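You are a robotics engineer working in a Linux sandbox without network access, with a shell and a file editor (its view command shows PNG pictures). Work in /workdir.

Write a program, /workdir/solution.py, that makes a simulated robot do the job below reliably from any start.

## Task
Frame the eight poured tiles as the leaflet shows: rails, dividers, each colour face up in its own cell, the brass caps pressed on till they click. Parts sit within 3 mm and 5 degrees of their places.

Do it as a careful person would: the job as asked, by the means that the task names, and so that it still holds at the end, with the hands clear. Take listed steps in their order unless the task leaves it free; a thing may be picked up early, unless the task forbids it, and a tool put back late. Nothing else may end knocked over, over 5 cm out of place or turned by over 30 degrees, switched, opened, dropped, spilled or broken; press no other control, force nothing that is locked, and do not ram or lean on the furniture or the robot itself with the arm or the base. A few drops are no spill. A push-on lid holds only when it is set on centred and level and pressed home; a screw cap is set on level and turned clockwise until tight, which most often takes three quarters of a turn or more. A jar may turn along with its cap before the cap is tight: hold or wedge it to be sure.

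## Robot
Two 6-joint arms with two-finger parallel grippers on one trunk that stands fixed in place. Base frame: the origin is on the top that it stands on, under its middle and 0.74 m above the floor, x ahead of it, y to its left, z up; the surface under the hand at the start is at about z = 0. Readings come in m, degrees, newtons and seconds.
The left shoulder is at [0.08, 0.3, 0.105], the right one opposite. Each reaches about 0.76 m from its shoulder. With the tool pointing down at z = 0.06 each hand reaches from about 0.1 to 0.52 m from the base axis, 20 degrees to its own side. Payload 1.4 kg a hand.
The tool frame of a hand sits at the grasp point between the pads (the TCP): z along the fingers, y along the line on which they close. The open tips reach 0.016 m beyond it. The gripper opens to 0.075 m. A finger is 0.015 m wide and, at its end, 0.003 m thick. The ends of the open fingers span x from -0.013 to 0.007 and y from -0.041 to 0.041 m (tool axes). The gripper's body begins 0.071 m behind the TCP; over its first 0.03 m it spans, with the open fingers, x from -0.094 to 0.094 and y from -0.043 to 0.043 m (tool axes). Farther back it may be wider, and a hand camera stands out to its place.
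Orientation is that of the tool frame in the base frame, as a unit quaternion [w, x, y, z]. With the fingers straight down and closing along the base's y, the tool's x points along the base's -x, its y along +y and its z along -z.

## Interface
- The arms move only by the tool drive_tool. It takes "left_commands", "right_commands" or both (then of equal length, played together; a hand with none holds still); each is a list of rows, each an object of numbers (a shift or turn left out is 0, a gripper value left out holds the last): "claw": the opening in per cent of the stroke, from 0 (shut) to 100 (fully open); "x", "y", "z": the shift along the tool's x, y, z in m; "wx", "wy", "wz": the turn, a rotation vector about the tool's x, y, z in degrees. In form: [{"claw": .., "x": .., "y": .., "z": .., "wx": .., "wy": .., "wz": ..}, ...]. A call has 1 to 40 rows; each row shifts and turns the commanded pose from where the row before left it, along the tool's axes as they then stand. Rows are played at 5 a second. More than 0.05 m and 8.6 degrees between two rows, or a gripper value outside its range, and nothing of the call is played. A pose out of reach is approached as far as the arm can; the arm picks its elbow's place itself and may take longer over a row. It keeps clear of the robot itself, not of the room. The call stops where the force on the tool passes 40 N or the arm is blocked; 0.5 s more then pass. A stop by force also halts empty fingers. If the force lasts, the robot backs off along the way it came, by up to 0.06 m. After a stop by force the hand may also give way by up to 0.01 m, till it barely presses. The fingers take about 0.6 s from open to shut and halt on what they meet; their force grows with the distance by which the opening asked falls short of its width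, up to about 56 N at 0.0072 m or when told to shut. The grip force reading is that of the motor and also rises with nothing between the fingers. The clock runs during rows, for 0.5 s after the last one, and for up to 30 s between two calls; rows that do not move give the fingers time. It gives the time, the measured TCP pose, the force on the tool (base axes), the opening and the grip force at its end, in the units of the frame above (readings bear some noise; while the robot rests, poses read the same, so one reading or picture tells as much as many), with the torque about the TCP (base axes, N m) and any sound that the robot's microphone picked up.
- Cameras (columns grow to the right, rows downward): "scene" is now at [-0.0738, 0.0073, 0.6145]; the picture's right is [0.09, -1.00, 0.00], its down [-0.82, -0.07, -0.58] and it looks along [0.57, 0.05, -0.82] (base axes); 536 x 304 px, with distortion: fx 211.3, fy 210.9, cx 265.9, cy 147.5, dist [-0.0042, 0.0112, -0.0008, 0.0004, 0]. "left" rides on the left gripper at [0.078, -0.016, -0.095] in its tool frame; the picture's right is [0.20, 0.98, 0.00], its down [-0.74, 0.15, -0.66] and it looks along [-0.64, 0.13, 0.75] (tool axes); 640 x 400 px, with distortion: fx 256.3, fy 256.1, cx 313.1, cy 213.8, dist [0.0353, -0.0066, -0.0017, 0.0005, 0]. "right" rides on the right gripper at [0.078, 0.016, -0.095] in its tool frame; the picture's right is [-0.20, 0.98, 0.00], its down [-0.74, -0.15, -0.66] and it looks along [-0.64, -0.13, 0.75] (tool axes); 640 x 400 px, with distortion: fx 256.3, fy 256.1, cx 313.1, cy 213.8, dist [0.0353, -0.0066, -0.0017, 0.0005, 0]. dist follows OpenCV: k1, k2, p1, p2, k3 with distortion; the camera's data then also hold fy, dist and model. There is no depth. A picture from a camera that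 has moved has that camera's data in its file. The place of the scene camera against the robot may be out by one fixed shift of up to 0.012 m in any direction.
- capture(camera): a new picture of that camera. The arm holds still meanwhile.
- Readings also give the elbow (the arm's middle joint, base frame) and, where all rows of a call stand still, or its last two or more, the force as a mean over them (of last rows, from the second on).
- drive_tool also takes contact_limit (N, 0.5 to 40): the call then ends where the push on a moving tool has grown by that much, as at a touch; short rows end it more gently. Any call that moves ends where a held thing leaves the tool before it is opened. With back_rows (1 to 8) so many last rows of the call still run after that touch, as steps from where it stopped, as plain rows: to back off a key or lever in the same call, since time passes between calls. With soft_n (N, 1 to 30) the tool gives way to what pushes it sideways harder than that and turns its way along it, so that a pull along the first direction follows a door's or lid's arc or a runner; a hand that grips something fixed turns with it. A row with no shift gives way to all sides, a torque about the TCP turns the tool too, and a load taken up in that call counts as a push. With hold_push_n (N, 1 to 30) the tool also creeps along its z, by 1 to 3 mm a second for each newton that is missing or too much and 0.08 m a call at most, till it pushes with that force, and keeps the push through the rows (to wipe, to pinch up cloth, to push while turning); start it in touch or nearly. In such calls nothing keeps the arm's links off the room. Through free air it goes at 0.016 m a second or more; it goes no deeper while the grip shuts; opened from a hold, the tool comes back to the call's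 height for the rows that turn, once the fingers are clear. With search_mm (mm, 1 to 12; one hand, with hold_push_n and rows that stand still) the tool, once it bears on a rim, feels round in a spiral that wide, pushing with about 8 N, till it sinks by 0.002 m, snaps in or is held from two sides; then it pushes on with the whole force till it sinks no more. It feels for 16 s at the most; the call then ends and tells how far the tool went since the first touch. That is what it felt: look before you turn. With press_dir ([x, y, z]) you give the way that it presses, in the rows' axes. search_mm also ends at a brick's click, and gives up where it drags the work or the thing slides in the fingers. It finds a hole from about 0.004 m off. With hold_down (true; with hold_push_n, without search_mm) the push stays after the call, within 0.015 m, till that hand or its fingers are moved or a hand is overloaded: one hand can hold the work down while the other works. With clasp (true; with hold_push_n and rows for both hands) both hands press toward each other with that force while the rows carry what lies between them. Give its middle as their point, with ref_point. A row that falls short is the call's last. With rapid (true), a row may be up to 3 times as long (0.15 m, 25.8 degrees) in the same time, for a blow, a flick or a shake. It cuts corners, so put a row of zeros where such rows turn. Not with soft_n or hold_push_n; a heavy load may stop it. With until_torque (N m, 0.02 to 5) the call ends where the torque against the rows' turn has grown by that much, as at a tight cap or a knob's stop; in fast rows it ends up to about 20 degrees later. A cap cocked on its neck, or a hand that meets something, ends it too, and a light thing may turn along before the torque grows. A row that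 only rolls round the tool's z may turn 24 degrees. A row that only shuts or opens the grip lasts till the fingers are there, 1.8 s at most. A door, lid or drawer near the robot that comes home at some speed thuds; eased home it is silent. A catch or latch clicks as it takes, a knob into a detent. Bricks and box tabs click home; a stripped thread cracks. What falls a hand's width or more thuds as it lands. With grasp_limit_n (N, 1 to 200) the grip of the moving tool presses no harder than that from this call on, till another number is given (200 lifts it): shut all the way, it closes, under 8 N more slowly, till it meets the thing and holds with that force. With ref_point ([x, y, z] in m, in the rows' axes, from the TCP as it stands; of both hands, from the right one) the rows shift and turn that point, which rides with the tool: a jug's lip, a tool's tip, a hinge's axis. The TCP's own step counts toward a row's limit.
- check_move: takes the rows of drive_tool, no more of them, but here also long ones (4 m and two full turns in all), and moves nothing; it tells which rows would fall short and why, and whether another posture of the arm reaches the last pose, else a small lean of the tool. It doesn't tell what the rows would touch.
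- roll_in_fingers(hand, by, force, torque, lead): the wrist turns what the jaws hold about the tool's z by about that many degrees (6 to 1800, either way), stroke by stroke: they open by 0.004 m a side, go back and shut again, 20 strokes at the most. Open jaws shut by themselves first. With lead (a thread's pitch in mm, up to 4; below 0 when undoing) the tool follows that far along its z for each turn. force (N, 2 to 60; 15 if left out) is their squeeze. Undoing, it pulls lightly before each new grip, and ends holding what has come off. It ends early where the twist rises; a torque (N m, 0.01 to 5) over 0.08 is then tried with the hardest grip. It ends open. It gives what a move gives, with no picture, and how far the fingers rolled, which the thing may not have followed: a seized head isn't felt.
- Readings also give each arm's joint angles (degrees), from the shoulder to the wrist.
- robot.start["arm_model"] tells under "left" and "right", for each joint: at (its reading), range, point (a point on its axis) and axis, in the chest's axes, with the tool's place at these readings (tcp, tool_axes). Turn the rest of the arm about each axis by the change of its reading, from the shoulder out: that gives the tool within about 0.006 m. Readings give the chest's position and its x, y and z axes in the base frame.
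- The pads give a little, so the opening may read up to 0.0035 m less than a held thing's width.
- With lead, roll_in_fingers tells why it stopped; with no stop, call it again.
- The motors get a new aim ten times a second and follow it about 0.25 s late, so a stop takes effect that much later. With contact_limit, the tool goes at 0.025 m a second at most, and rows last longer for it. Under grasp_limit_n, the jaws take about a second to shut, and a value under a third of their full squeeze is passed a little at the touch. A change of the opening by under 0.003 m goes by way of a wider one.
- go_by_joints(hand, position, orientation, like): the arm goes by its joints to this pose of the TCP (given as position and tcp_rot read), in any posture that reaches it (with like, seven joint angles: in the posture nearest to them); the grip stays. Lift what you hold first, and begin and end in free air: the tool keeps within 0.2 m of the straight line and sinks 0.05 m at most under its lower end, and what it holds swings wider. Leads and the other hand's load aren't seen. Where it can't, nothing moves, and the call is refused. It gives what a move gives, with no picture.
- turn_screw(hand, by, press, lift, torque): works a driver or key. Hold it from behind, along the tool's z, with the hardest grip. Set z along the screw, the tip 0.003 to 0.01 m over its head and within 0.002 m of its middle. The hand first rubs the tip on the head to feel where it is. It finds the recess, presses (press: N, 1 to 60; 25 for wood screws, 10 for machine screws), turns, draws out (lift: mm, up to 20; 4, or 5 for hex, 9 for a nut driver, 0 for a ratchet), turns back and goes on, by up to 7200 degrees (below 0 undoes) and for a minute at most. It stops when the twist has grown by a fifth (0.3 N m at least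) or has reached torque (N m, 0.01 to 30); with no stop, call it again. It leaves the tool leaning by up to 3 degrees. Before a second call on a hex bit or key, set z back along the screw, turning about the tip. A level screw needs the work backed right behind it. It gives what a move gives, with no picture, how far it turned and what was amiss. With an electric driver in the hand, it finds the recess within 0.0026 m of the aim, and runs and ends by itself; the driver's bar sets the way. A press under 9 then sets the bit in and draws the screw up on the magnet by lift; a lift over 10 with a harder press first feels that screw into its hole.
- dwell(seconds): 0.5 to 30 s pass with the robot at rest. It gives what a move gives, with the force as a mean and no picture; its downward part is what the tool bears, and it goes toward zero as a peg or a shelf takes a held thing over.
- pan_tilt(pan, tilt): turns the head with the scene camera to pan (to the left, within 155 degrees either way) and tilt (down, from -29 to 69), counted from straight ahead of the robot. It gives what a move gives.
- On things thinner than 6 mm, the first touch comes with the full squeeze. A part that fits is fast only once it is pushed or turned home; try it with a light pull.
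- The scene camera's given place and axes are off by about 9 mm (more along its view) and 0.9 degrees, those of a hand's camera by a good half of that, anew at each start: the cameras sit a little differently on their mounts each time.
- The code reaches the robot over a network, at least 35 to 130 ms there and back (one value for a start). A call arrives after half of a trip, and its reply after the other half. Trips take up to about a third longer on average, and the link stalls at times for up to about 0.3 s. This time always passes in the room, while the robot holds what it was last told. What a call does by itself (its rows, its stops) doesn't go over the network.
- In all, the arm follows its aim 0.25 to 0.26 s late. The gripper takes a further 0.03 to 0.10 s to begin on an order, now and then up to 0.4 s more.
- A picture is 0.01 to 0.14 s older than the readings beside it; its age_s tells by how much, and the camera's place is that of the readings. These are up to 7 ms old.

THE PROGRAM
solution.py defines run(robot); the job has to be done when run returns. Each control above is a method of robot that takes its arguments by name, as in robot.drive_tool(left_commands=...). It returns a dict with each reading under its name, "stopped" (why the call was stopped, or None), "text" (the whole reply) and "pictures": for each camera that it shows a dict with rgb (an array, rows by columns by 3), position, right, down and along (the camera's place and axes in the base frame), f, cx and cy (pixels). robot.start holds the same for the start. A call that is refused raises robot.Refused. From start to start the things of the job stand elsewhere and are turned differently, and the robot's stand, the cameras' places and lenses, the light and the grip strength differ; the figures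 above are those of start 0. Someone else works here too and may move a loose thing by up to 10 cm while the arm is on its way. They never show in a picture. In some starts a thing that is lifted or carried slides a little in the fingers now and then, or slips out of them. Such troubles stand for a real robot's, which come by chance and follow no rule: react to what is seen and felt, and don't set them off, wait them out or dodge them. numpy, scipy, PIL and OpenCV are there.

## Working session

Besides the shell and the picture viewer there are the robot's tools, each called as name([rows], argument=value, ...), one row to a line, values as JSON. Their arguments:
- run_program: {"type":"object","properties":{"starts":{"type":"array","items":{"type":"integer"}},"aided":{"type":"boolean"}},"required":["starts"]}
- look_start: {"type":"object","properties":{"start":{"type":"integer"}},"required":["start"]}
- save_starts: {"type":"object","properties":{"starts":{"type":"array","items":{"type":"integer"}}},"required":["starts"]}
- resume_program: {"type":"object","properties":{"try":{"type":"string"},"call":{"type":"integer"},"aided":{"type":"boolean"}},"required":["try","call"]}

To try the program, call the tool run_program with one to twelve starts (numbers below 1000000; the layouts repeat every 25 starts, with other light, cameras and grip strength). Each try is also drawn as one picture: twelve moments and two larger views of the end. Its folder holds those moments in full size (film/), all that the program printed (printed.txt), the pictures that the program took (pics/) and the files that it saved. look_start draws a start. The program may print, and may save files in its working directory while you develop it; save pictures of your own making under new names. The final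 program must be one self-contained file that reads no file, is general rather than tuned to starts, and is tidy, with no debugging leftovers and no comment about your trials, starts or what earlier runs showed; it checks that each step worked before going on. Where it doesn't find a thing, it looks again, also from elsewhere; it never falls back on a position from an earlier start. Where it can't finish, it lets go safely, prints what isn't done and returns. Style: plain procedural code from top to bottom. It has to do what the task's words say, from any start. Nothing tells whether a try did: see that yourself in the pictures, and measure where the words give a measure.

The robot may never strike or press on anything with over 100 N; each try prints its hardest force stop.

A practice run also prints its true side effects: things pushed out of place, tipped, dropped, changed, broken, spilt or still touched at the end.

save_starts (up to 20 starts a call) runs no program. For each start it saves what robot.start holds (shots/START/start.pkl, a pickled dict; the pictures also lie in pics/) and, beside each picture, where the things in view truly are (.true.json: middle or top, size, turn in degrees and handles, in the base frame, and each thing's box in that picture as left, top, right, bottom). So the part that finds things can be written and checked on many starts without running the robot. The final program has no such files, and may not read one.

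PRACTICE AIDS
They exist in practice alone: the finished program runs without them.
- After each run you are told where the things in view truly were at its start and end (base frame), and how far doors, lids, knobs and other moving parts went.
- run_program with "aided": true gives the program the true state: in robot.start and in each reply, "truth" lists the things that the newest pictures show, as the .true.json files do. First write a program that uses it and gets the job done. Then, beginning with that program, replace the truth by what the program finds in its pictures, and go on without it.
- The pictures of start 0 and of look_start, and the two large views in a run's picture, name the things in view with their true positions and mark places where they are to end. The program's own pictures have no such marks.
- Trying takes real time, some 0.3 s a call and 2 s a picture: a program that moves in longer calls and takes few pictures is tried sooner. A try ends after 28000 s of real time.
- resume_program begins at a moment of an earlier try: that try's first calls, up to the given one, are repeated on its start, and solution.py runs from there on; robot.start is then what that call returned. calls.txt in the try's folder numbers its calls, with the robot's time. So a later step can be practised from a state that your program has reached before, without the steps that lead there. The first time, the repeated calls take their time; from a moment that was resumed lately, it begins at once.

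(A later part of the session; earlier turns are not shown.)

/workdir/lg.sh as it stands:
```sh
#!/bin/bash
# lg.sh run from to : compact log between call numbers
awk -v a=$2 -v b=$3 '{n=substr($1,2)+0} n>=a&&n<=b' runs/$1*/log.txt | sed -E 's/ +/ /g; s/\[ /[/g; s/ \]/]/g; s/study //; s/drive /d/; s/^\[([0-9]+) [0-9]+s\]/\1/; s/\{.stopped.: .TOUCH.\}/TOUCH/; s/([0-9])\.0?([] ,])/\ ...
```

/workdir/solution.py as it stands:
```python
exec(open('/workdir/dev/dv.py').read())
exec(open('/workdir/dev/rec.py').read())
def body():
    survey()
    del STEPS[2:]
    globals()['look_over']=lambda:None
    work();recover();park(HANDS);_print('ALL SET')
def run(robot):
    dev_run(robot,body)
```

run_program(starts=[240,235,242,265,260,267], aided=true)

```text
start 240: the program ran to its end; ended at 367 s after 245 calls; force stops 0; side effects: frame short is still touched; picture: runs/036_start240/film.png
truly, at the start (base frame, m): long frame rail middle [0.498, -0.181, 0.006], turned -89.0 degrees; short frame rail middle [0.39, -0.535, 0.006], turned 7.0 degrees; long frame rail middle [0.208, -0.102, 0.006], turned -85.0 degrees; short frame rail middle [0.205, -0.365, 0.006], turned 7.0 degrees; long divider middle [0.293, -0.459, 0.005], turned 12.0 degrees; short divider middle [0.381, -0.382, 0.005], turned 172.0 degrees; short divider middle [0.472, -0.43, 0.005], turned -84.0 degrees; short divider middle [0.51, -0.433, 0.005], turned -88.0 degrees; teal poured tile middle [0.398, 0.079, 0.01], turned 28.0 degrees; gold poured tile middle [0.089, 0.061, 0.01], turned -144.0 degrees; cream poured tile middle [0.394, 0.184, 0.01], turned -25.0 degrees; green poured tile middle [0.295, 0.076, 0.01], turned -153.0 degrees; blue poured tile middle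 [0.615, 0.184, 0.01], turned 123.0 degrees; purple poured tile middle [0.485, 0.02, 0.01], turned -99.0 degrees; pink poured tile middle [0.31, 0.22, 0.01], turned 11.0 degrees; red poured tile middle [0.49, 0.15, 0.01], turned -78.0 degrees
truly, at the end (base frame, m): long frame rail middle [0.295, -0.176, 0.019], turned -90.0 degrees; short frame rail middle [0.39, -0.535, 0.006], turned 7.0 degrees; long frame rail middle [0.433, -0.176, 0.019], turned -90.0 degrees; short frame rail middle [0.235, -0.355, 0.063], turned 5.0 degrees; long divider middle [0.293, -0.459, 0.005], turned 12.0 degrees; short divider middle [0.381, -0.382, 0.005], turned 172.0 degrees; short divider middle [0.472, -0.43, 0.005], turned -84.0 degrees; short divider middle [0.51, -0.433, 0.005], turned -88.0 degrees; teal poured tile middle [0.398, 0.079, 0.01], turned 28.0 degrees; gold poured tile middle [0.089, 0.061, 0.01], turned -144.0 degrees; cream poured tile middle [0.394, 0.184, 0.01], turned -25.0 degrees; green poured tile middle [0.295, 0.076, 0.01], turned -153.0 degrees; blue poured tile middle [0.615, 0.184, 0.01], turned 123.0 degrees; purple poured tile middle [0.485, 0.02, 0.01], turned -99.0 degrees; pink poured tile middle [0.31, 0.22, 0.01], turned 11.0 degrees; red poured tile middle [0.49, 0.15, 0.01], turned -78.0 degrees
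work
    print(f"Trying again: {trouble}")
    ~~~~~^^^^^^^^^^^^^^^^^^^^^^^^^^^^
  File "<string>", line 87, in print
RuntimeError: too many failures

start 235: the program ran to its end; ended at 625 s after 400 calls; force stops 0; side effects: none; picture: runs/036_start235/film.png
truly, at the start (base frame, m): long frame rail middle [0.501, -0.066, 0.006], turned -90.0 degrees; short frame rail middle [0.133, -0.174, 0.006], turned -70.0 degrees; long frame rail middle [0.237, -0.121, 0.006], turned -92.0 degrees; short frame rail middle [0.273, -0.31, 0.006], turned 171.0 degrees; long divider middle [0.239, -0.408, 0.005], turned 20.0 degrees; short divider middle [0.402, -0.323, 0.005], turned -90.0 degrees; short divider middle [0.519, -0.283, 0.005], turned -164.0 degrees; short divider middle [0.592, -0.421, 0.005], turned -65.0 degrees; teal poured tile middle [0.317, 0.341, 0.01], turned 47.0 degrees; gold poured tile middle [0.445, 0.301, 0.01], turned -171.0 degrees; cream poured tile middle [0.584, 0.283, 0.01], turned 101.0 degrees; green poured tile middle [0.166, -0.012, 0.01], turned 118.0 degrees; blue poured tile middle [0.381, 0.181, 0.01], turned -171.0 degrees; purple poured tile middle [0.276, 0.148, 0.01], turned 109.0 degrees; pink poured tile middle [0.071, 0.097, 0.01], turned 36.0 degrees; red poured tile middle [0.219, 0.274, 0.01], turned -12.0 degrees
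truly, at the end (base frame, m): long frame rail middle [0.293, -0.076, 0.019], turned -90.0 degrees; short frame rail middle [0.362, -0.209, 0.019], turned -180.0 degrees; long frame rail middle [0.432, -0.076, 0.019], turned -90.0 degrees; short frame rail middle [0.362, 0.058, 0.019], turned 180.0 degrees; long divider middle [0.239, -0.408, 0.005], turned 20.0 degrees; short divider middle [0.402, -0.323, 0.005], turned -90.0 degrees; short divider middle [0.519, -0.283, 0.005], turned -164.0 degrees; short divider middle [0.592, -0.421, 0.005], turned -65.0 degrees; teal poured tile middle [0.317, 0.341, 0.01], turned 47.0 degrees; gold poured tile middle [0.445, 0.301, 0.01], turned -171.0 degrees; cream poured tile middle [0.584, 0.283, 0.01], turned 101.0 degrees; green poured tile middle [0.166, -0.012, 0.01], turned 118.0 degrees; blue poured tile middle [0.381, 0.181, 0.01], turned -171.0 degrees; purple poured tile middle [0.276, 0.148, 0.01], turned 109.0 degrees; pink poured tile middle [0.071, 0.097, 0.01], turned 36.0 degrees; red poured tile middle [0.219, 0.274, 0.01], turned -12.0 degrees
ALL SET

start 242: the program ran to its end; ended at 271 s after 163 calls; force stops 0; side effects: none; picture: runs/036_start242/film.png
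truly, at the start (base frame, m): long frame rail middle [0.514, 0.007, 0.006], turned -89.0 degrees; short frame rail middle [0.282, -0.195, 0.006], turned 8.0 degrees; long frame rail middle [0.224, 0.005, 0.006], turned -96.0 degrees; short frame rail middle [0.129, -0.142, 0.006], turned 82.0 degrees; long divider middle [0.347, -0.326, 0.005], turned 6.0 degrees; short divider middle [0.644, -0.208, 0.005], turned 53.0 degrees; short divider middle [0.458, -0.212, 0.005], turned -94.0 degrees; short divider middle [0.57, -0.238, 0.005], turned 94.0 degrees; teal poured tile middle [0.334, 0.316, 0.01], turned 104.0 degrees; gold poured tile middle [0.38, 0.213, 0.01], turned -92.0 degrees; cream poured tile middle [0.157, 0.217, 0.01], turned 144.0 degrees; green poured tile middle [0.523, 0.379, 0.01], turned -13.0 degrees; blue poured tile middle [0.35, 0.403, 0.01], turned 40.0 degrees; purple poured tile middle [0.26, 0.238, 0.01], turned 176.0 degrees; red poured tile middle [0.423, 0.287, 0.01], turned -68.0 degrees; corner cap middle [0.522, -0.327, 0.007], turned 132.0 degrees
truly, at the end (base frame, m): long frame rail middle [0.294, 0.026, 0.019], turned -90.0 degrees; short frame rail middle [0.363, -0.107, 0.019], turned 0.0 degrees; long frame rail middle [0.432, 0.026, 0.019], turned -90.0 degrees; short frame rail middle [0.363, 0.159, 0.019], turned -180.0 degrees; long divider middle [0.347, -0.326, 0.005], turned 6.0 degrees; short divider middle [0.644, -0.208, 0.005], turned 53.0 degrees; short divider middle [0.458, -0.212, 0.005], turned -94.0 degrees; short divider middle [0.57, -0.238, 0.005], turned 94.0 degrees; teal poured tile middle [0.334, 0.316, 0.01], turned 104.0 degrees; gold poured tile middle [0.38, 0.213, 0.01], turned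 -92.0 degrees; cream poured tile middle [0.157, 0.217, 0.01], turned 144.0 degrees; green poured tile middle [0.523, 0.379, 0.01], turned -13.0 degrees; blue poured tile middle [0.35, 0.403, 0.01], turned 40.0 degrees; purple poured tile middle [0.26, 0.238, 0.01], turned 176.0 degrees; pink poured tile middle [0.183, 0.424, 0.01], turned -98.0 degrees; red poured tile middle [0.423, 0.287, 0.01], turned -68.0 degrees
ALL SET

start 265: the program ran to its end; ended at 314 s after 222 calls; force stops 0; side effects: frame short is still touched; picture: runs/036_start265/film.png
truly, at the start (base frame, m): long frame rail middle [0.498, -0.181, 0.006], turned -89.0 degrees; short frame rail middle [0.39, -0.535, 0.006], turned 7.0 degrees; long frame rail middle [0.208, -0.102, 0.006], turned -85.0 degrees; short frame rail middle [0.205, -0.365, 0.006], turned 7.0 degrees; long divider middle [0.293, -0.459, 0.005], turned 12.0 degrees; short divider middle [0.381, -0.382, 0.005], turned 172.0 degrees; short divider middle [0.472, -0.43, 0.005], turned -84.0 degrees; short divider middle [0.51, -0.433, 0.005], turned -88.0 degrees; teal poured tile middle [0.398, 0.079, 0.01], turned 28.0 degrees; gold poured tile middle [0.089, 0.061, 0.01], turned -144.0 degrees; cream poured tile middle [0.394, 0.184, 0.01], turned -25.0 degrees; green poured tile middle [0.295, 0.076, 0.01], turned -153.0 degrees; blue poured tile middle [0.615, 0.184, 0.01], turned 123.0 degrees; purple poured tile middle [0.485, 0.02, 0.01], turned -99.0 degrees; pink poured tile middle [0.31, 0.22, 0.01], turned 11.0 degrees; red poured tile middle [0.49, 0.15, 0.01], turned -78.0 degrees
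truly, at the end (base frame, m): long frame rail middle [0.294, -0.174, 0.019], turned -90.0 degrees; short frame rail middle [0.39, -0.535, 0.006], turned 7.0 degrees; long frame rail middle [0.433, -0.174, 0.019], turned -90.0 degrees; short frame rail middle [0.265, -0.342, 0.053], turned 8.0 degrees; long divider middle [0.293, -0.459, 0.005], turned 12.0 degrees; short divider middle [0.381, -0.382, 0.005], turned 172.0 degrees; short divider middle [0.472, -0.43, 0.005], turned -84.0 degrees; short divider middle [0.51, -0.433, 0.005], turned -88.0 degrees; teal poured tile middle [0.398, 0.079, 0.01], turned 28.0 degrees; gold poured tile middle [0.089, 0.061, 0.01], turned -144.0 degrees; cream poured tile middle [0.394, 0.184, 0.01], turned -25.0 degrees; green poured tile middle [0.295, 0.076, 0.01], turned -153.0 degrees; blue poured tile middle [0.615, 0.184, 0.01], turned 123.0 degrees; purple poured tile middle [0.485, 0.02, 0.01], turned -99.0 degrees; pink poured tile middle [0.31, 0.22, 0.01], turned 11.0 degrees; red poured tile middle [0.49, 0.15, 0.01], turned -78.0 degrees
work
    print(f"Trying again: {trouble}")
    ~~~~~^^^^^^^^^^^^^^^^^^^^^^^^^^^^
  File "<string>", line 87, in print
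RuntimeError: too many failures

start 260: the program ran to its end; ended at 318 s after 217 calls; force stops 0; side effects: none; picture: runs/036_start260/film.png
truly, at the start (base frame, m): long frame rail middle [0.501, -0.066, 0.006], turned -90.0 degrees; short frame rail middle [0.133, -0.174, 0.006], turned -70.0 degrees; long frame rail middle [0.237, -0.121, 0.006], turned -92.0 degrees; short frame rail middle [0.273, -0.31, 0.006], turned 171.0 degrees; long divider middle [0.239, -0.408, 0.005], turned 20.0 degrees; short divider middle [0.402, -0.323, 0.005], turned -90.0 degrees; short divider middle [0.519, -0.283, 0.005], turned -164.0 degrees; short divider middle [0.592, -0.421, 0.005], turned -65.0 degrees; teal poured tile middle [0.317, 0.341, 0.01], turned 47.0 degrees; gold poured tile middle [0.445, 0.301, 0.01], turned -171.0 degrees; cream poured tile middle [0.584, 0.283, 0.01], turned 101.0 degrees; green poured tile middle [0.166, -0.012, 0.01], turned 118.0 degrees; blue poured tile middle [0.381, 0.181, 0.01], turned -171.0 degrees; purple poured tile middle [0.276, 0.148, 0.01], turned 109.0 degrees; pink poured tile middle [0.071, 0.097, 0.01], turned 36.0 degrees; red poured tile middle [0.219, 0.274, 0.01], turned -12.0 degrees
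truly, at the end (base frame, m): long frame rail middle [0.294, -0.076, 0.019], turned -90.0 degrees; short frame rail middle [0.364, -0.208, 0.019], turned -180.0 degrees; long frame rail middle [0.433, -0.075, 0.019], turned -90.0 degrees; short frame rail middle [0.363, 0.058, 0.019], turned -180.0 degrees; long divider middle [0.239, -0.408, 0.005], turned 20.0 degrees; short divider middle [0.402, -0.323, 0.005], turned -90.0 degrees; short divider middle [0.519, -0.283, 0.005], turned -164.0 degrees; short divider middle [0.592, -0.421, 0.005], turned -65.0 degrees; teal poured tile middle [0.317, 0.341, 0.01], turned 47.0 degrees; gold poured tile middle [0.445, 0.301, 0.01], turned -171.0 degrees; cream poured tile middle [0.584, 0.283, 0.01], turned 101.0 degrees; green poured tile middle [0.166, -0.012, 0.01], turned 118.0 degrees; blue poured tile middle [0.381, 0.181, 0.01], turned -171.0 degrees; purple poured tile middle [0.276, 0.148, 0.01], turned 109.0 degrees; pink poured tile middle [0.071, 0.097, 0.01], turned 36.0 degrees; red poured tile middle [0.219, 0.274, 0.01], turned -12.0 degrees
ALL SET

start 267: the program ran to its end; ended at 446 s after 292 calls; force stops 0; side effects: none; picture: runs/036_start267/film.png
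truly, at the start (base frame, m): long frame rail middle [0.514, 0.007, 0.006], turned -89.0 degrees; short frame rail middle [0.282, -0.195, 0.006], turned 8.0 degrees; long frame rail middle [0.224, 0.005, 0.006], turned -96.0 degrees; short frame rail middle [0.129, -0.142, 0.006], turned 82.0 degrees; long divider middle [0.347, -0.326, 0.005], turned 6.0 degrees; short divider middle [0.644, -0.208, 0.005], turned 53.0 degrees; short divider middle [0.458, -0.212, 0.005], turned -94.0 degrees; short divider middle [0.57, -0.238, 0.005], turned 94.0 degrees; teal poured tile middle [0.334, 0.316, 0.01], turned 104.0 degrees; gold poured tile middle [0.38, 0.213, 0.01], turned -92.0 degrees; cream poured tile middle [0.157, 0.217, 0.01], turned 144.0 degrees; green poured tile middle [0.523, 0.379, 0.01], turned -13.0 degrees; blue poured tile middle [0.35, 0.403, 0.01], turned 40.0 degrees; purple poured tile middle [0.26, 0.238, 0.01], turned 176.0 degrees; red poured tile middle [0.423, 0.287, 0.01], turned -68.0 degrees; corner cap middle [0.522, -0.327, 0.007], turned 132.0 degrees
truly, at the end (base frame, m): long frame rail middle [0.294, 0.024, 0.019], turned -90.0 degrees; short frame rail middle [0.364, -0.108, 0.019], turned 0.0 degrees; long frame rail middle [0.433, 0.025, 0.019], turned -90.0 degrees; short frame rail middle [0.363, 0.158, 0.019], turned -180.0 degrees; long divider middle [0.347, -0.326, 0.005], turned 6.0 degrees; short divider middle [0.644, -0.208, 0.005], turned 53.0 degrees; short divider middle [0.458, -0.212, 0.005], turned -94.0 degrees; short divider middle [0.57, -0.238, 0.005], turned 94.0 degrees; teal poured tile middle [0.334, 0.316, 0.01], turned 104.0 degrees; gold poured tile middle [0.38, 0.213, 0.01], turned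 -92.0 degrees; cream poured tile middle [0.157, 0.217, 0.01], turned 144.0 degrees; green poured tile middle [0.523, 0.379, 0.01], turned -13.0 degrees; blue poured tile middle [0.35, 0.403, 0.01], turned 40.0 degrees; purple poured tile middle [0.26, 0.238, 0.01], turned 176.0 degrees; pink poured tile middle [0.183, 0.424, 0.01], turned -98.0 degrees; red poured tile middle [0.423, 0.287, 0.01], turned -68.0 degrees
ALL SET
```

```bash
cd /workdir; cp dev/built_035.py solution.py; grep -n "BRING short" runs/036_start240/log.txt; ./lg.sh 036_start240 80 175 190
```

```text
65:[91 148s] === BRING short rail [  0. 133.]
80 r 0.99 cam 1.1 held 139:0.96:0.97 slid [0.1 0.1 0.2] off [1.3 -1.4 33.4 -0.3 0 0.1] true z 54 t0 
82 r 0.98 cam 0.4 held 139:0.98:0.97 slid [0.1 0.1 0.1] off [0.3 -0.4 23.7 -0.3 -0.1 0.1] true z 44 t0 
83 dr 11 27.1 6 F [-0.7, 0, 1.6] op 0.021 TOUCH
84 dr 2 3 6 F [1.8, -0.1, 1.9] op 0.021 TOUCH
85 r 0.98 cam 0.5 held 108:0.93:0.97 slid [0.3 0.7 0.5] off [0.3 -0.4 -1.8 -0.8 -0.1 -0.1] true z 19 t0 
87 dr 2 0 200 F [0.6, -0.7, 3.4] op 0.0331 
89 dr 2 0 200 F [-0.9, 0.8, -0.8] op 0.0749 
91 r 0.95 cam 0.4 
91 SITS True 178 1 0.99 0.95 [-0.1 -0.2 0 -0 0 0.1] true z 19 t0
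91 === BRING short rail [0 133]
91 plan short rail [209 -368] r c1.5 p-5 h1 
92 dr 2 0 200 F [0.8, -1.1, -0.3] op 0.044 
94 r 0.80 cam 0.4 
95 dr 2 0 200 F [-0.4, 1.3, -0.5] op 0.0327 
97 r 0.78 cam 0.1 
99 dr 3 11.6 12 F [0.7, 0.4, -0.1] op 0.0327 
100 dr 2 0 200 F [0.4, 0.2, 0.3] op 0.0209 
100 pinch [1 0.6 13] op [0.0749, 0.0209]
102 r 0.91 cam 0.5 held 116:0.57:0.82 slid [-0.1 -0.2 0.1] 
104 r 0.98 cam 1 held 106:0.59:0.90 slid [-0 0 0.1] off [3 -1.8 26.7 -0.2 -0.4 0.4] true z 46 t0 
106 r 0.98 cam 1.1 held 103:0.41:0.90 slid [-0 0 -0] off [0.7 -1.8 16.1 -0.3 0.3 -0.2] true z 36 t0 ['short rail:103:0.41']
106 r 0.97 cam 0.1 held 110:0.72:0.70 slid [-0.1 -0 0] off [2.4 -0.6 19.9 0.1 7.8 -2.4] true z 36 t0 
106 REFIT short rail 0.41 0.72 [-1.3 1.1 -4 -0.6 7.5 2.1]
107 dr 18 24.3 6 F [-1.1, -1.5, -0.7] op 0.0209 TOUCH
108 dr 17 22.3 6 F [-2.2, -2.3, -0.5] op 0.0209 TOUCH
109 r 0.99 cam 0.3 held 92:0.89:0.60 slid [0.1 0.2 -0.7] off [2.5 0.5 16.7 0.3 6 -2.1] true z 33 t1 
109 WIGGLE 3.0
110 dr 36 5.9 20 F [3.6, 2.9, 1.2] op 0.0209 
111 dr 7 16.5 6 F [3.7, 2.4, 1.6] op 0.0208 TOUCH
112 dr 6 15.5 6 F [-3, -2.1, -0.7] op 0.0208 TOUCH
113 dr 6 14 6 F [3, 2.1, 0.8] op 0.0208 TOUCH
114 r 0.97 cam 0.8 held 113:0.93:0.90 slid [-0.3 -0.1 -0.7] off [1.2 1.3 10.2 0.3 -1.5 -0.2] true z 26 t5 
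114 WIGGLE 3.0
115 dr 24 3.5 20 F [3.8, 2.5, 2] op 0.0208 
116 dr 4 9.9 6 F [3.9, 3.3, 0.5] op 0.0208 TOUCH
117 dr 3 8 6 F [-1.6, -1.9, -0.2] op 0.0208 TOUCH
118 dr 3 6.7 6 F [1.7, 0.5, 1] op 0.0208 TOUCH
119 r 0.95 cam 0.6 held 67:0.99:0.86 slid [-0 -0 2.8] off [1.1 0.6 3.8 0.1 3 -0.4] true z 20 t0 
119 WIGGLE 3.0
120 dr 28 4.5 20 F [-1.9, -2.9, 3.4] op 0.0208 
121 dr 2 4.3 6 F [-0.5, -0.2, 2] op 0.0208 TOUCH
122 dr 3 5.8 6 F [-3.1, -2.7, -0.3] op 0.0208 TOUCH
123 r 0.98 cam 0.2 held 109:0.97:0.86 slid [0.1 -0 3.2] off [1.2 1.1 3.2 0.1 3.1 -0.2] true z 20 t0 
127 r 0.92 cam 0.5 held 108:0.47:0.90 slid [-0.1 -0.1 0.1] off [-1.3 -0 19.7 0.5 0.4 0.1] true z 36 t3 ['short rail:108:0.47']
127 r 0.96 cam 0.1 held 93:1.00:0.89 slid [-0.1 0 0] off [-8.6 1 23.8 2.6 0.6 -0] true z 36 t3 
127 REFIT short rail 0.47 1 [6.7 1.2 -4.9 -2.1 0.1 0.3]
128 dr 10 26.6 6 F [-1.9, -1.5, -1.1] op 0.0208 TOUCH
129 dr 10 25.6 6 F [3.4, 2, 3.3] op 0.0208 TOUCH
130 r 0.92 cam 0.5 held 94:0.86:0.89 slid [-0.4 -0.3 2.9] off [-8.3 0.3 21.1 1.2 3.6 -0] true z 33 t1 ['board:30:0.13']
130 WIGGLE 3.2
131 dr 31 9.2 20 F [2.5, 1.2, 5.2] op 0.0208 
132 dr 9 21.7 6 F [-1, -1.2, -0.4] op 0.0208 TOUCH
133 dr 8 20.3 6 F [-1.2, -1, -1.3] op 0.0208 TOUCH
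134 r 0.93 cam 0.5 held 92:0.95:0.67 slid [-0.6 -0.5 5.6] off [-5.5 -0.4 17.1 0.2 7.4 -0.1] true z 29 t4 
134 WIGGLE 3.2
135 dr 40 6.7 20 F [0.8, -0.5, 4.3] op 0.0208 
136 dr 7 17.4 6 F [0.7, 0.6, 1.1] op 0.0208 TOUCH
137 dr 7 17.6 6 F [0.4, 0.3, 1.5] op 0.0208 TOUCH
138 r 0.92 cam 0.3 held 84:0.86:0.67 slid [-1 -0.5 6.7] off [-4.3 0.1 14.5 0 7.8 0.1] true z 27 t6 
138 WIGGLE 3.2
139 dr 40 4.6 20 F [-0.2, 0.4, 6.4] op 0.021 
140 dr 1 2.2 20 F [-3.6, -0.5, 4.4] op 0.021 
141 dr 6 14.7 6 F [-6.5, -3, 0.6] op 0.021 TOUCH
142 dr 5 12.3 6 F [0.7, 1.5, 1.6] op 0.021 TOUCH
143 r 0.93 cam 1.9 held 85:0.79:0.67 slid [-0.5 -0.3 2.2] off [-3.4 1.9 9.2 -0.1 2.6 -0.4] true z 22 t3 
143 WIGGLE 3.2
144 dr 28 5.8 20 F [-1.6, 1, 9.6] op 0.021 
145 dr 6 10.1 6 F [-1.6, -1.4, 0.5] op 0.021 TOUCH
146 dr 5 12 6 F [-0.8, -1.3, 2.2] op 0.021 TOUCH
147 r 0.95 cam 0.3 held 84:0.69:0.67 slid [-0.4 -0 -0.7] off [-3.6 2.4 9.2 1.4 0.3 -0.2] true z 22 t1 
152 r 0.95 cam 1.1 held 89:0.72:0.67 slid [0.2 0.1 0.3] off [-3 1.9 16.1 0.7 1.3 -0] true z 29 t2 
153 dr 8 19.7 6 F [-0.9, -0.5, 0.7] op 0.021 TOUCH
154 dr 6 13.6 6 F [0.7, 1.5, 0] op 0.021 TOUCH
155 r 0.94 cam 1.3 held 85:0.78:0.67 slid [-0.5 -0 -0.9] off [-2.9 2.5 9.3 1.1 0.4 -0] true z 22 t2 
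155 WIGGLE 3.4
156 dr 25 5.8 20 F [-5, -2.3, 6.8] op 0.021 
157 dr 5 10 6 F [-0.4, -0.8, 1.6] op 0.021 TOUCH
158 dr 5 12.7 6 F [-1.9, -1.7, 0.8] op 0.021 TOUCH
159 r 0.95 cam 0.6 held 85:0.84:0.67 slid [0 0.1 0.2] off [-2.8 2.3 9.4 0.6 0.4 0] true z 22 t2 
164 r 0.94 cam 1 held 85:0.88:0.67 slid [0.4 0.3 0.7] off [-2.6 0.4 15.3 0.9 2.1 -0] true z 29 t2 
165 dr 8 19.2 6 F [-1.9, -2.2, 0] op 0.021 TOUCH
166 dr 6 14.2 6 F [-0.5, -2.9, -0.7] op 0.021 TOUCH
167 r 0.94 cam 1.4 held 86:0.94:0.67 slid [-1 -0.1 -1.2] off [-2.3 1.4 9.7 1.1 0.8 -0] true z 23 t2 
167 WIGGLE 3.6
168 dr 27 5.2 20 F [-4.3, 0.1, 7.8] op 0.021 
169 dr 4 10.3 6 F [-1.6, -0.8, 1.2] op 0.021 TOUCH
170 dr 5 12.6 6 F [-1, -1.8, 0.7] op 0.021 TOUCH
171 r 0.96 cam 0.4 held 88:0.98:0.67 slid [0.1 0.2 0.7] off [-2.2 1.2 9.2 0.2 0.5 0] true z 22 t2 
```

```bash
cd /workdir; for r in 240 265 235 260 242 267; do echo == $r; grep -E "PRINT|plan|BRING|WIGGLE|SITS|PUT" runs/036_start$r/log.txt | cut -c1-130 | awk '/WIGGLE/{w++;next}{if(w)print "   wiggles",w;w=0;print}' | sed -n '/BRING short/,$p' | head -32; done; tail -32 runs/036_start240/log.txt | cut -c1-700 | head -4
```

```text
== 240
[91 148s] === BRING short rail [  0. 133.]
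[91 148s] plan short rail [ 209. -368.] r c1.5 p-5 h1 
   wiggles 13
[222 345s] PRINT Trying again: the short rail does not go in
[223 346s] PUT short rail 1 [ 209. -367.    6.]
[226 351s] PRINT Trying again: the right arm did not get to its place
[227 352s] PUT short rail 1 [ 209. -367.    6.]
[230 354s] PRINT Trying again: the right arm did not get to its place
[230 354s] PUT short rail 1 [ 209. -367.    6.]
[233 357s] PRINT Trying again: the right arm did not get to its place
[233 357s] PUT short rail 1 [ 209. -367.    6.]
[236 360s] PRINT Trying again: the right arm did not get to its place
[236 360s] PUT short rail 1 [ 209. -367.    6.]
[239 362s] PRINT Trying again: the right arm did not get to its place
[239 362s] PUT short rail 1 [ 209. -367.    6.]
[242 365s] PRINT Trying again: the right arm did not get to its place
[242 365s] PUT short rail 1 [ 209. -367.    6.]
[245 367s] PRINT Trying again: the right arm did not get to its place
== 265
[87 143s] === BRING short rail [  0. 133.]
[87 143s] plan short rail [ 207. -369.] r c1.9 p-5 h1 
   wiggles 10
[200 294s] PRINT Trying again: the short rail does not go in
[201 294s] PUT short rail 1 [ 206. -369.    6.]
[204 299s] PRINT Trying again: the right arm did not get to its place
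[204 299s] PUT short rail 1 [ 206. -369.    6.]
[207 301s] PRINT Trying again: the right arm did not get to its place
[207 301s] PUT short rail 1 [ 206. -369.    6.]
[210 304s] PRINT Trying again: the right arm did not get to its place
[210 304s] PUT short rail 1 [ 206. -369.    6.]
[213 306s] PRINT Trying again: the right arm did not get to its place
[213 306s] PUT short rail 1 [ 206. -369.    6.]
[216 309s] PRINT Trying again: the right arm did not get to its place
[216 309s] PUT short rail 1 [ 206. -369.    6.]
[219 311s] PRINT Trying again: the right arm did not get to its place
[219 311s] PUT short rail 1 [ 206. -369.    6.]
[222 314s] PRINT Trying again: the right arm did not get to its place
== 235
[81 127s] === BRING short rail [  0. 133.]
[81 127s] plan short rail [ 275. -322.] r c1.0 p5 h14 
   wiggles 18
[235 366s] PRINT Trying again: the short rail does not go in
[236 367s] PUT short rail 1 [ 274. -322.    6.]
[242 376s] === BRING short rail [  0. 133.]
[250 390s] plan short rail [ 278. -323.] r c0.9 p5 h14 
   wiggles 1
[279 428s] SITS True 107 1.0 0.98 0.88 [-0.1 -0.   0.   0.  -0.  -0. ] true z 19 t0
[279 428s] === BRING short rail [   0. -133.]
[279 428s] plan short rail [ 135. -186.] r c1.9 p-10 h2 
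[285 435s] PRINT Trying again: the short rail is not under the fingers
[286 436s] === BRING short rail [   0. -133.]
[297 466s] plan short rail [  52. -209.] rR c8.4 p5 h67 [ 131. -124.    6.]
[306 480s] PRINT Trying again: the fingers did not get down around the short rail
[307 481s] === BRING short rail [   0. -133.]
[307 481s] plan short rail [  53. -210.] rR c8.5 p-10 r-10 h32 [ 146. -149.    6.]
[316 489s] PRINT Trying again: the fingers did not get down around the short rail
[316 489s] === BRING short rail [   0. -133.]
[316 489s] plan short rail [  52. -210.] rR c9.2 p-5 r10 h31 [  97. -130.    6.]
[325 499s] PRINT Trying again: the fingers did not get down around the short rail
[326 500s] === BRING short rail [   0. -133.]
[326 500s] plan short rail [  52. -209.] rR c8.1 p-0 s-35 h31 [ 134. -138.    6.]
[337 514s] PUT short rail 1 [ 134. -138.    6.]
[338 517s] PRINT Trying again: the right arm stopped: stopped in row 8 (right hand): the held thing left the tool; the commanded p
[339 518s] === BRING short rail [   0. -133.]
[353 547s] plan short rail [  47. -169.] r c1.5 p-0 h1 
   wiggles 4
[399 618s] SITS True 82 1.0 0.97 0.9 [ 0.1 -0.6 -0.   0.  -0.   0. ] true z 19 t0
== 260
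[80 117s] === BRING short rail [  0. 133.]
[80 117s] plan short rail [ 281. -323.] r c0.9 p5 h14 
   wiggles 1
[108 154s] SITS True 108 0.99 0.97 0.8 [0.5 0.2 0.  0.  0.  0. ] true z 19 t0
[108 154s] === BRING short rail [   0. -133.]
[108 154s] plan short rail [ 142. -186.] r c1.9 p-10 h2 
   wiggles 11
[216 311s] SITS True 75 1.0 0.98 0.89 [ 0.1 -0.3 -0.   0.  -0.   0.1] true z 19 t0
== 242
[96 170s] === BRING short rail [  0. 133.]
[96 170s] plan short rail [ 122. -133.] l c0.6 p15 h15 
   wiggles 2
[137 230s] SITS True 113 1.0 0.98 0.89 [ 0.2  0.8 -0.  -0.  -0.   0. ] true z 19 t0
[137 230s] === BRING short rail [   0. -133.]
[137 230s] plan short rail [ 276. -188.] r c0.6 p15 h-15 
[162 264s] SITS True 75 0.99 0.94 0.9 [-0.3  0.2 -0.  -0.  -0.   0.1] true z 19 t0
== 267
[88 141s] === BRING short rail [  0. 133.]
[88 141s] plan short rail [ 141. -149.] l c0.6 p15 h15 
   wiggles 3
[132 211s] SITS True 82 0.99 0.96 0.89 [ 0.3  0.6 -0.  -0.  -0.   0. ] true z 19 t0
[132 211s] === BRING short rail [   0. -133.]
[132 211s] plan short rail [ 296. -201.] r c0.6 p15 h-15 
   wiggles 13
[252 389s] PRINT Trying again: the short rail does not go in
[253 390s] PUT short rail 1 [ 296. -201.    6.]
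[259 397s] === BRING short rail [   0. -133.]
[267 411s] plan short rail [ 311. -201.] r c0.3 p15 h-15 
[291 439s] SITS True 74 0.99 0.96 0.92 [ 0.6 -0.3  0.  -0.  -0.   0.2] true z 19 t0
[245 367s] Traceback (most recent call last):
  File "/workdir/src/p9_run.py", line 94, in work
    recover()
    ~~~~~~~^^
```

```bash
cd /workdir; cat show.py; export OPENBLAS_NUM_THREADS=1; python3 show.py 036_start240 2.4 3 170 0 440 340 97 102 104 106p 106 109
```

```text
exec(open('dev/dv.py').read())
# show.py run scale cols x0 y0 x1 y1 n...
run,sc,cols=sys.argv[1],float(sys.argv[2]),int(sys.argv[3]);x0,y0,x1,y1=map(int,sys.argv[4:8]);ims=[];k=int(np.ceil(sc))
for n in sys.argv[8:]:
    raw=n.endswith('r');pre=n.endswith('p');n=int(n.rstrip('rp'))
    v=load_view(glob.glob(f'runs/{run}*/view_{n:04d}.pkl')[0])
    if not pre and not raw: study(v)
    im=cv2.resize(v['rgb'][...,::-1],None,fx=k,fy=k,interpolation=cv2.INTER_CUBIC) if raw else draw(v,k)
    im=cv2.resize(im[y0*k:y1*k,x0*k:x1*k],None,fx=sc/k,fy=sc/k,interpolation=cv2.INTER_AREA);cv2.putText(im,str(n),(3,15),0,.5,(255,255,255));ims.append(im)
mont(ims,'pics/m.png',cols,1)
```

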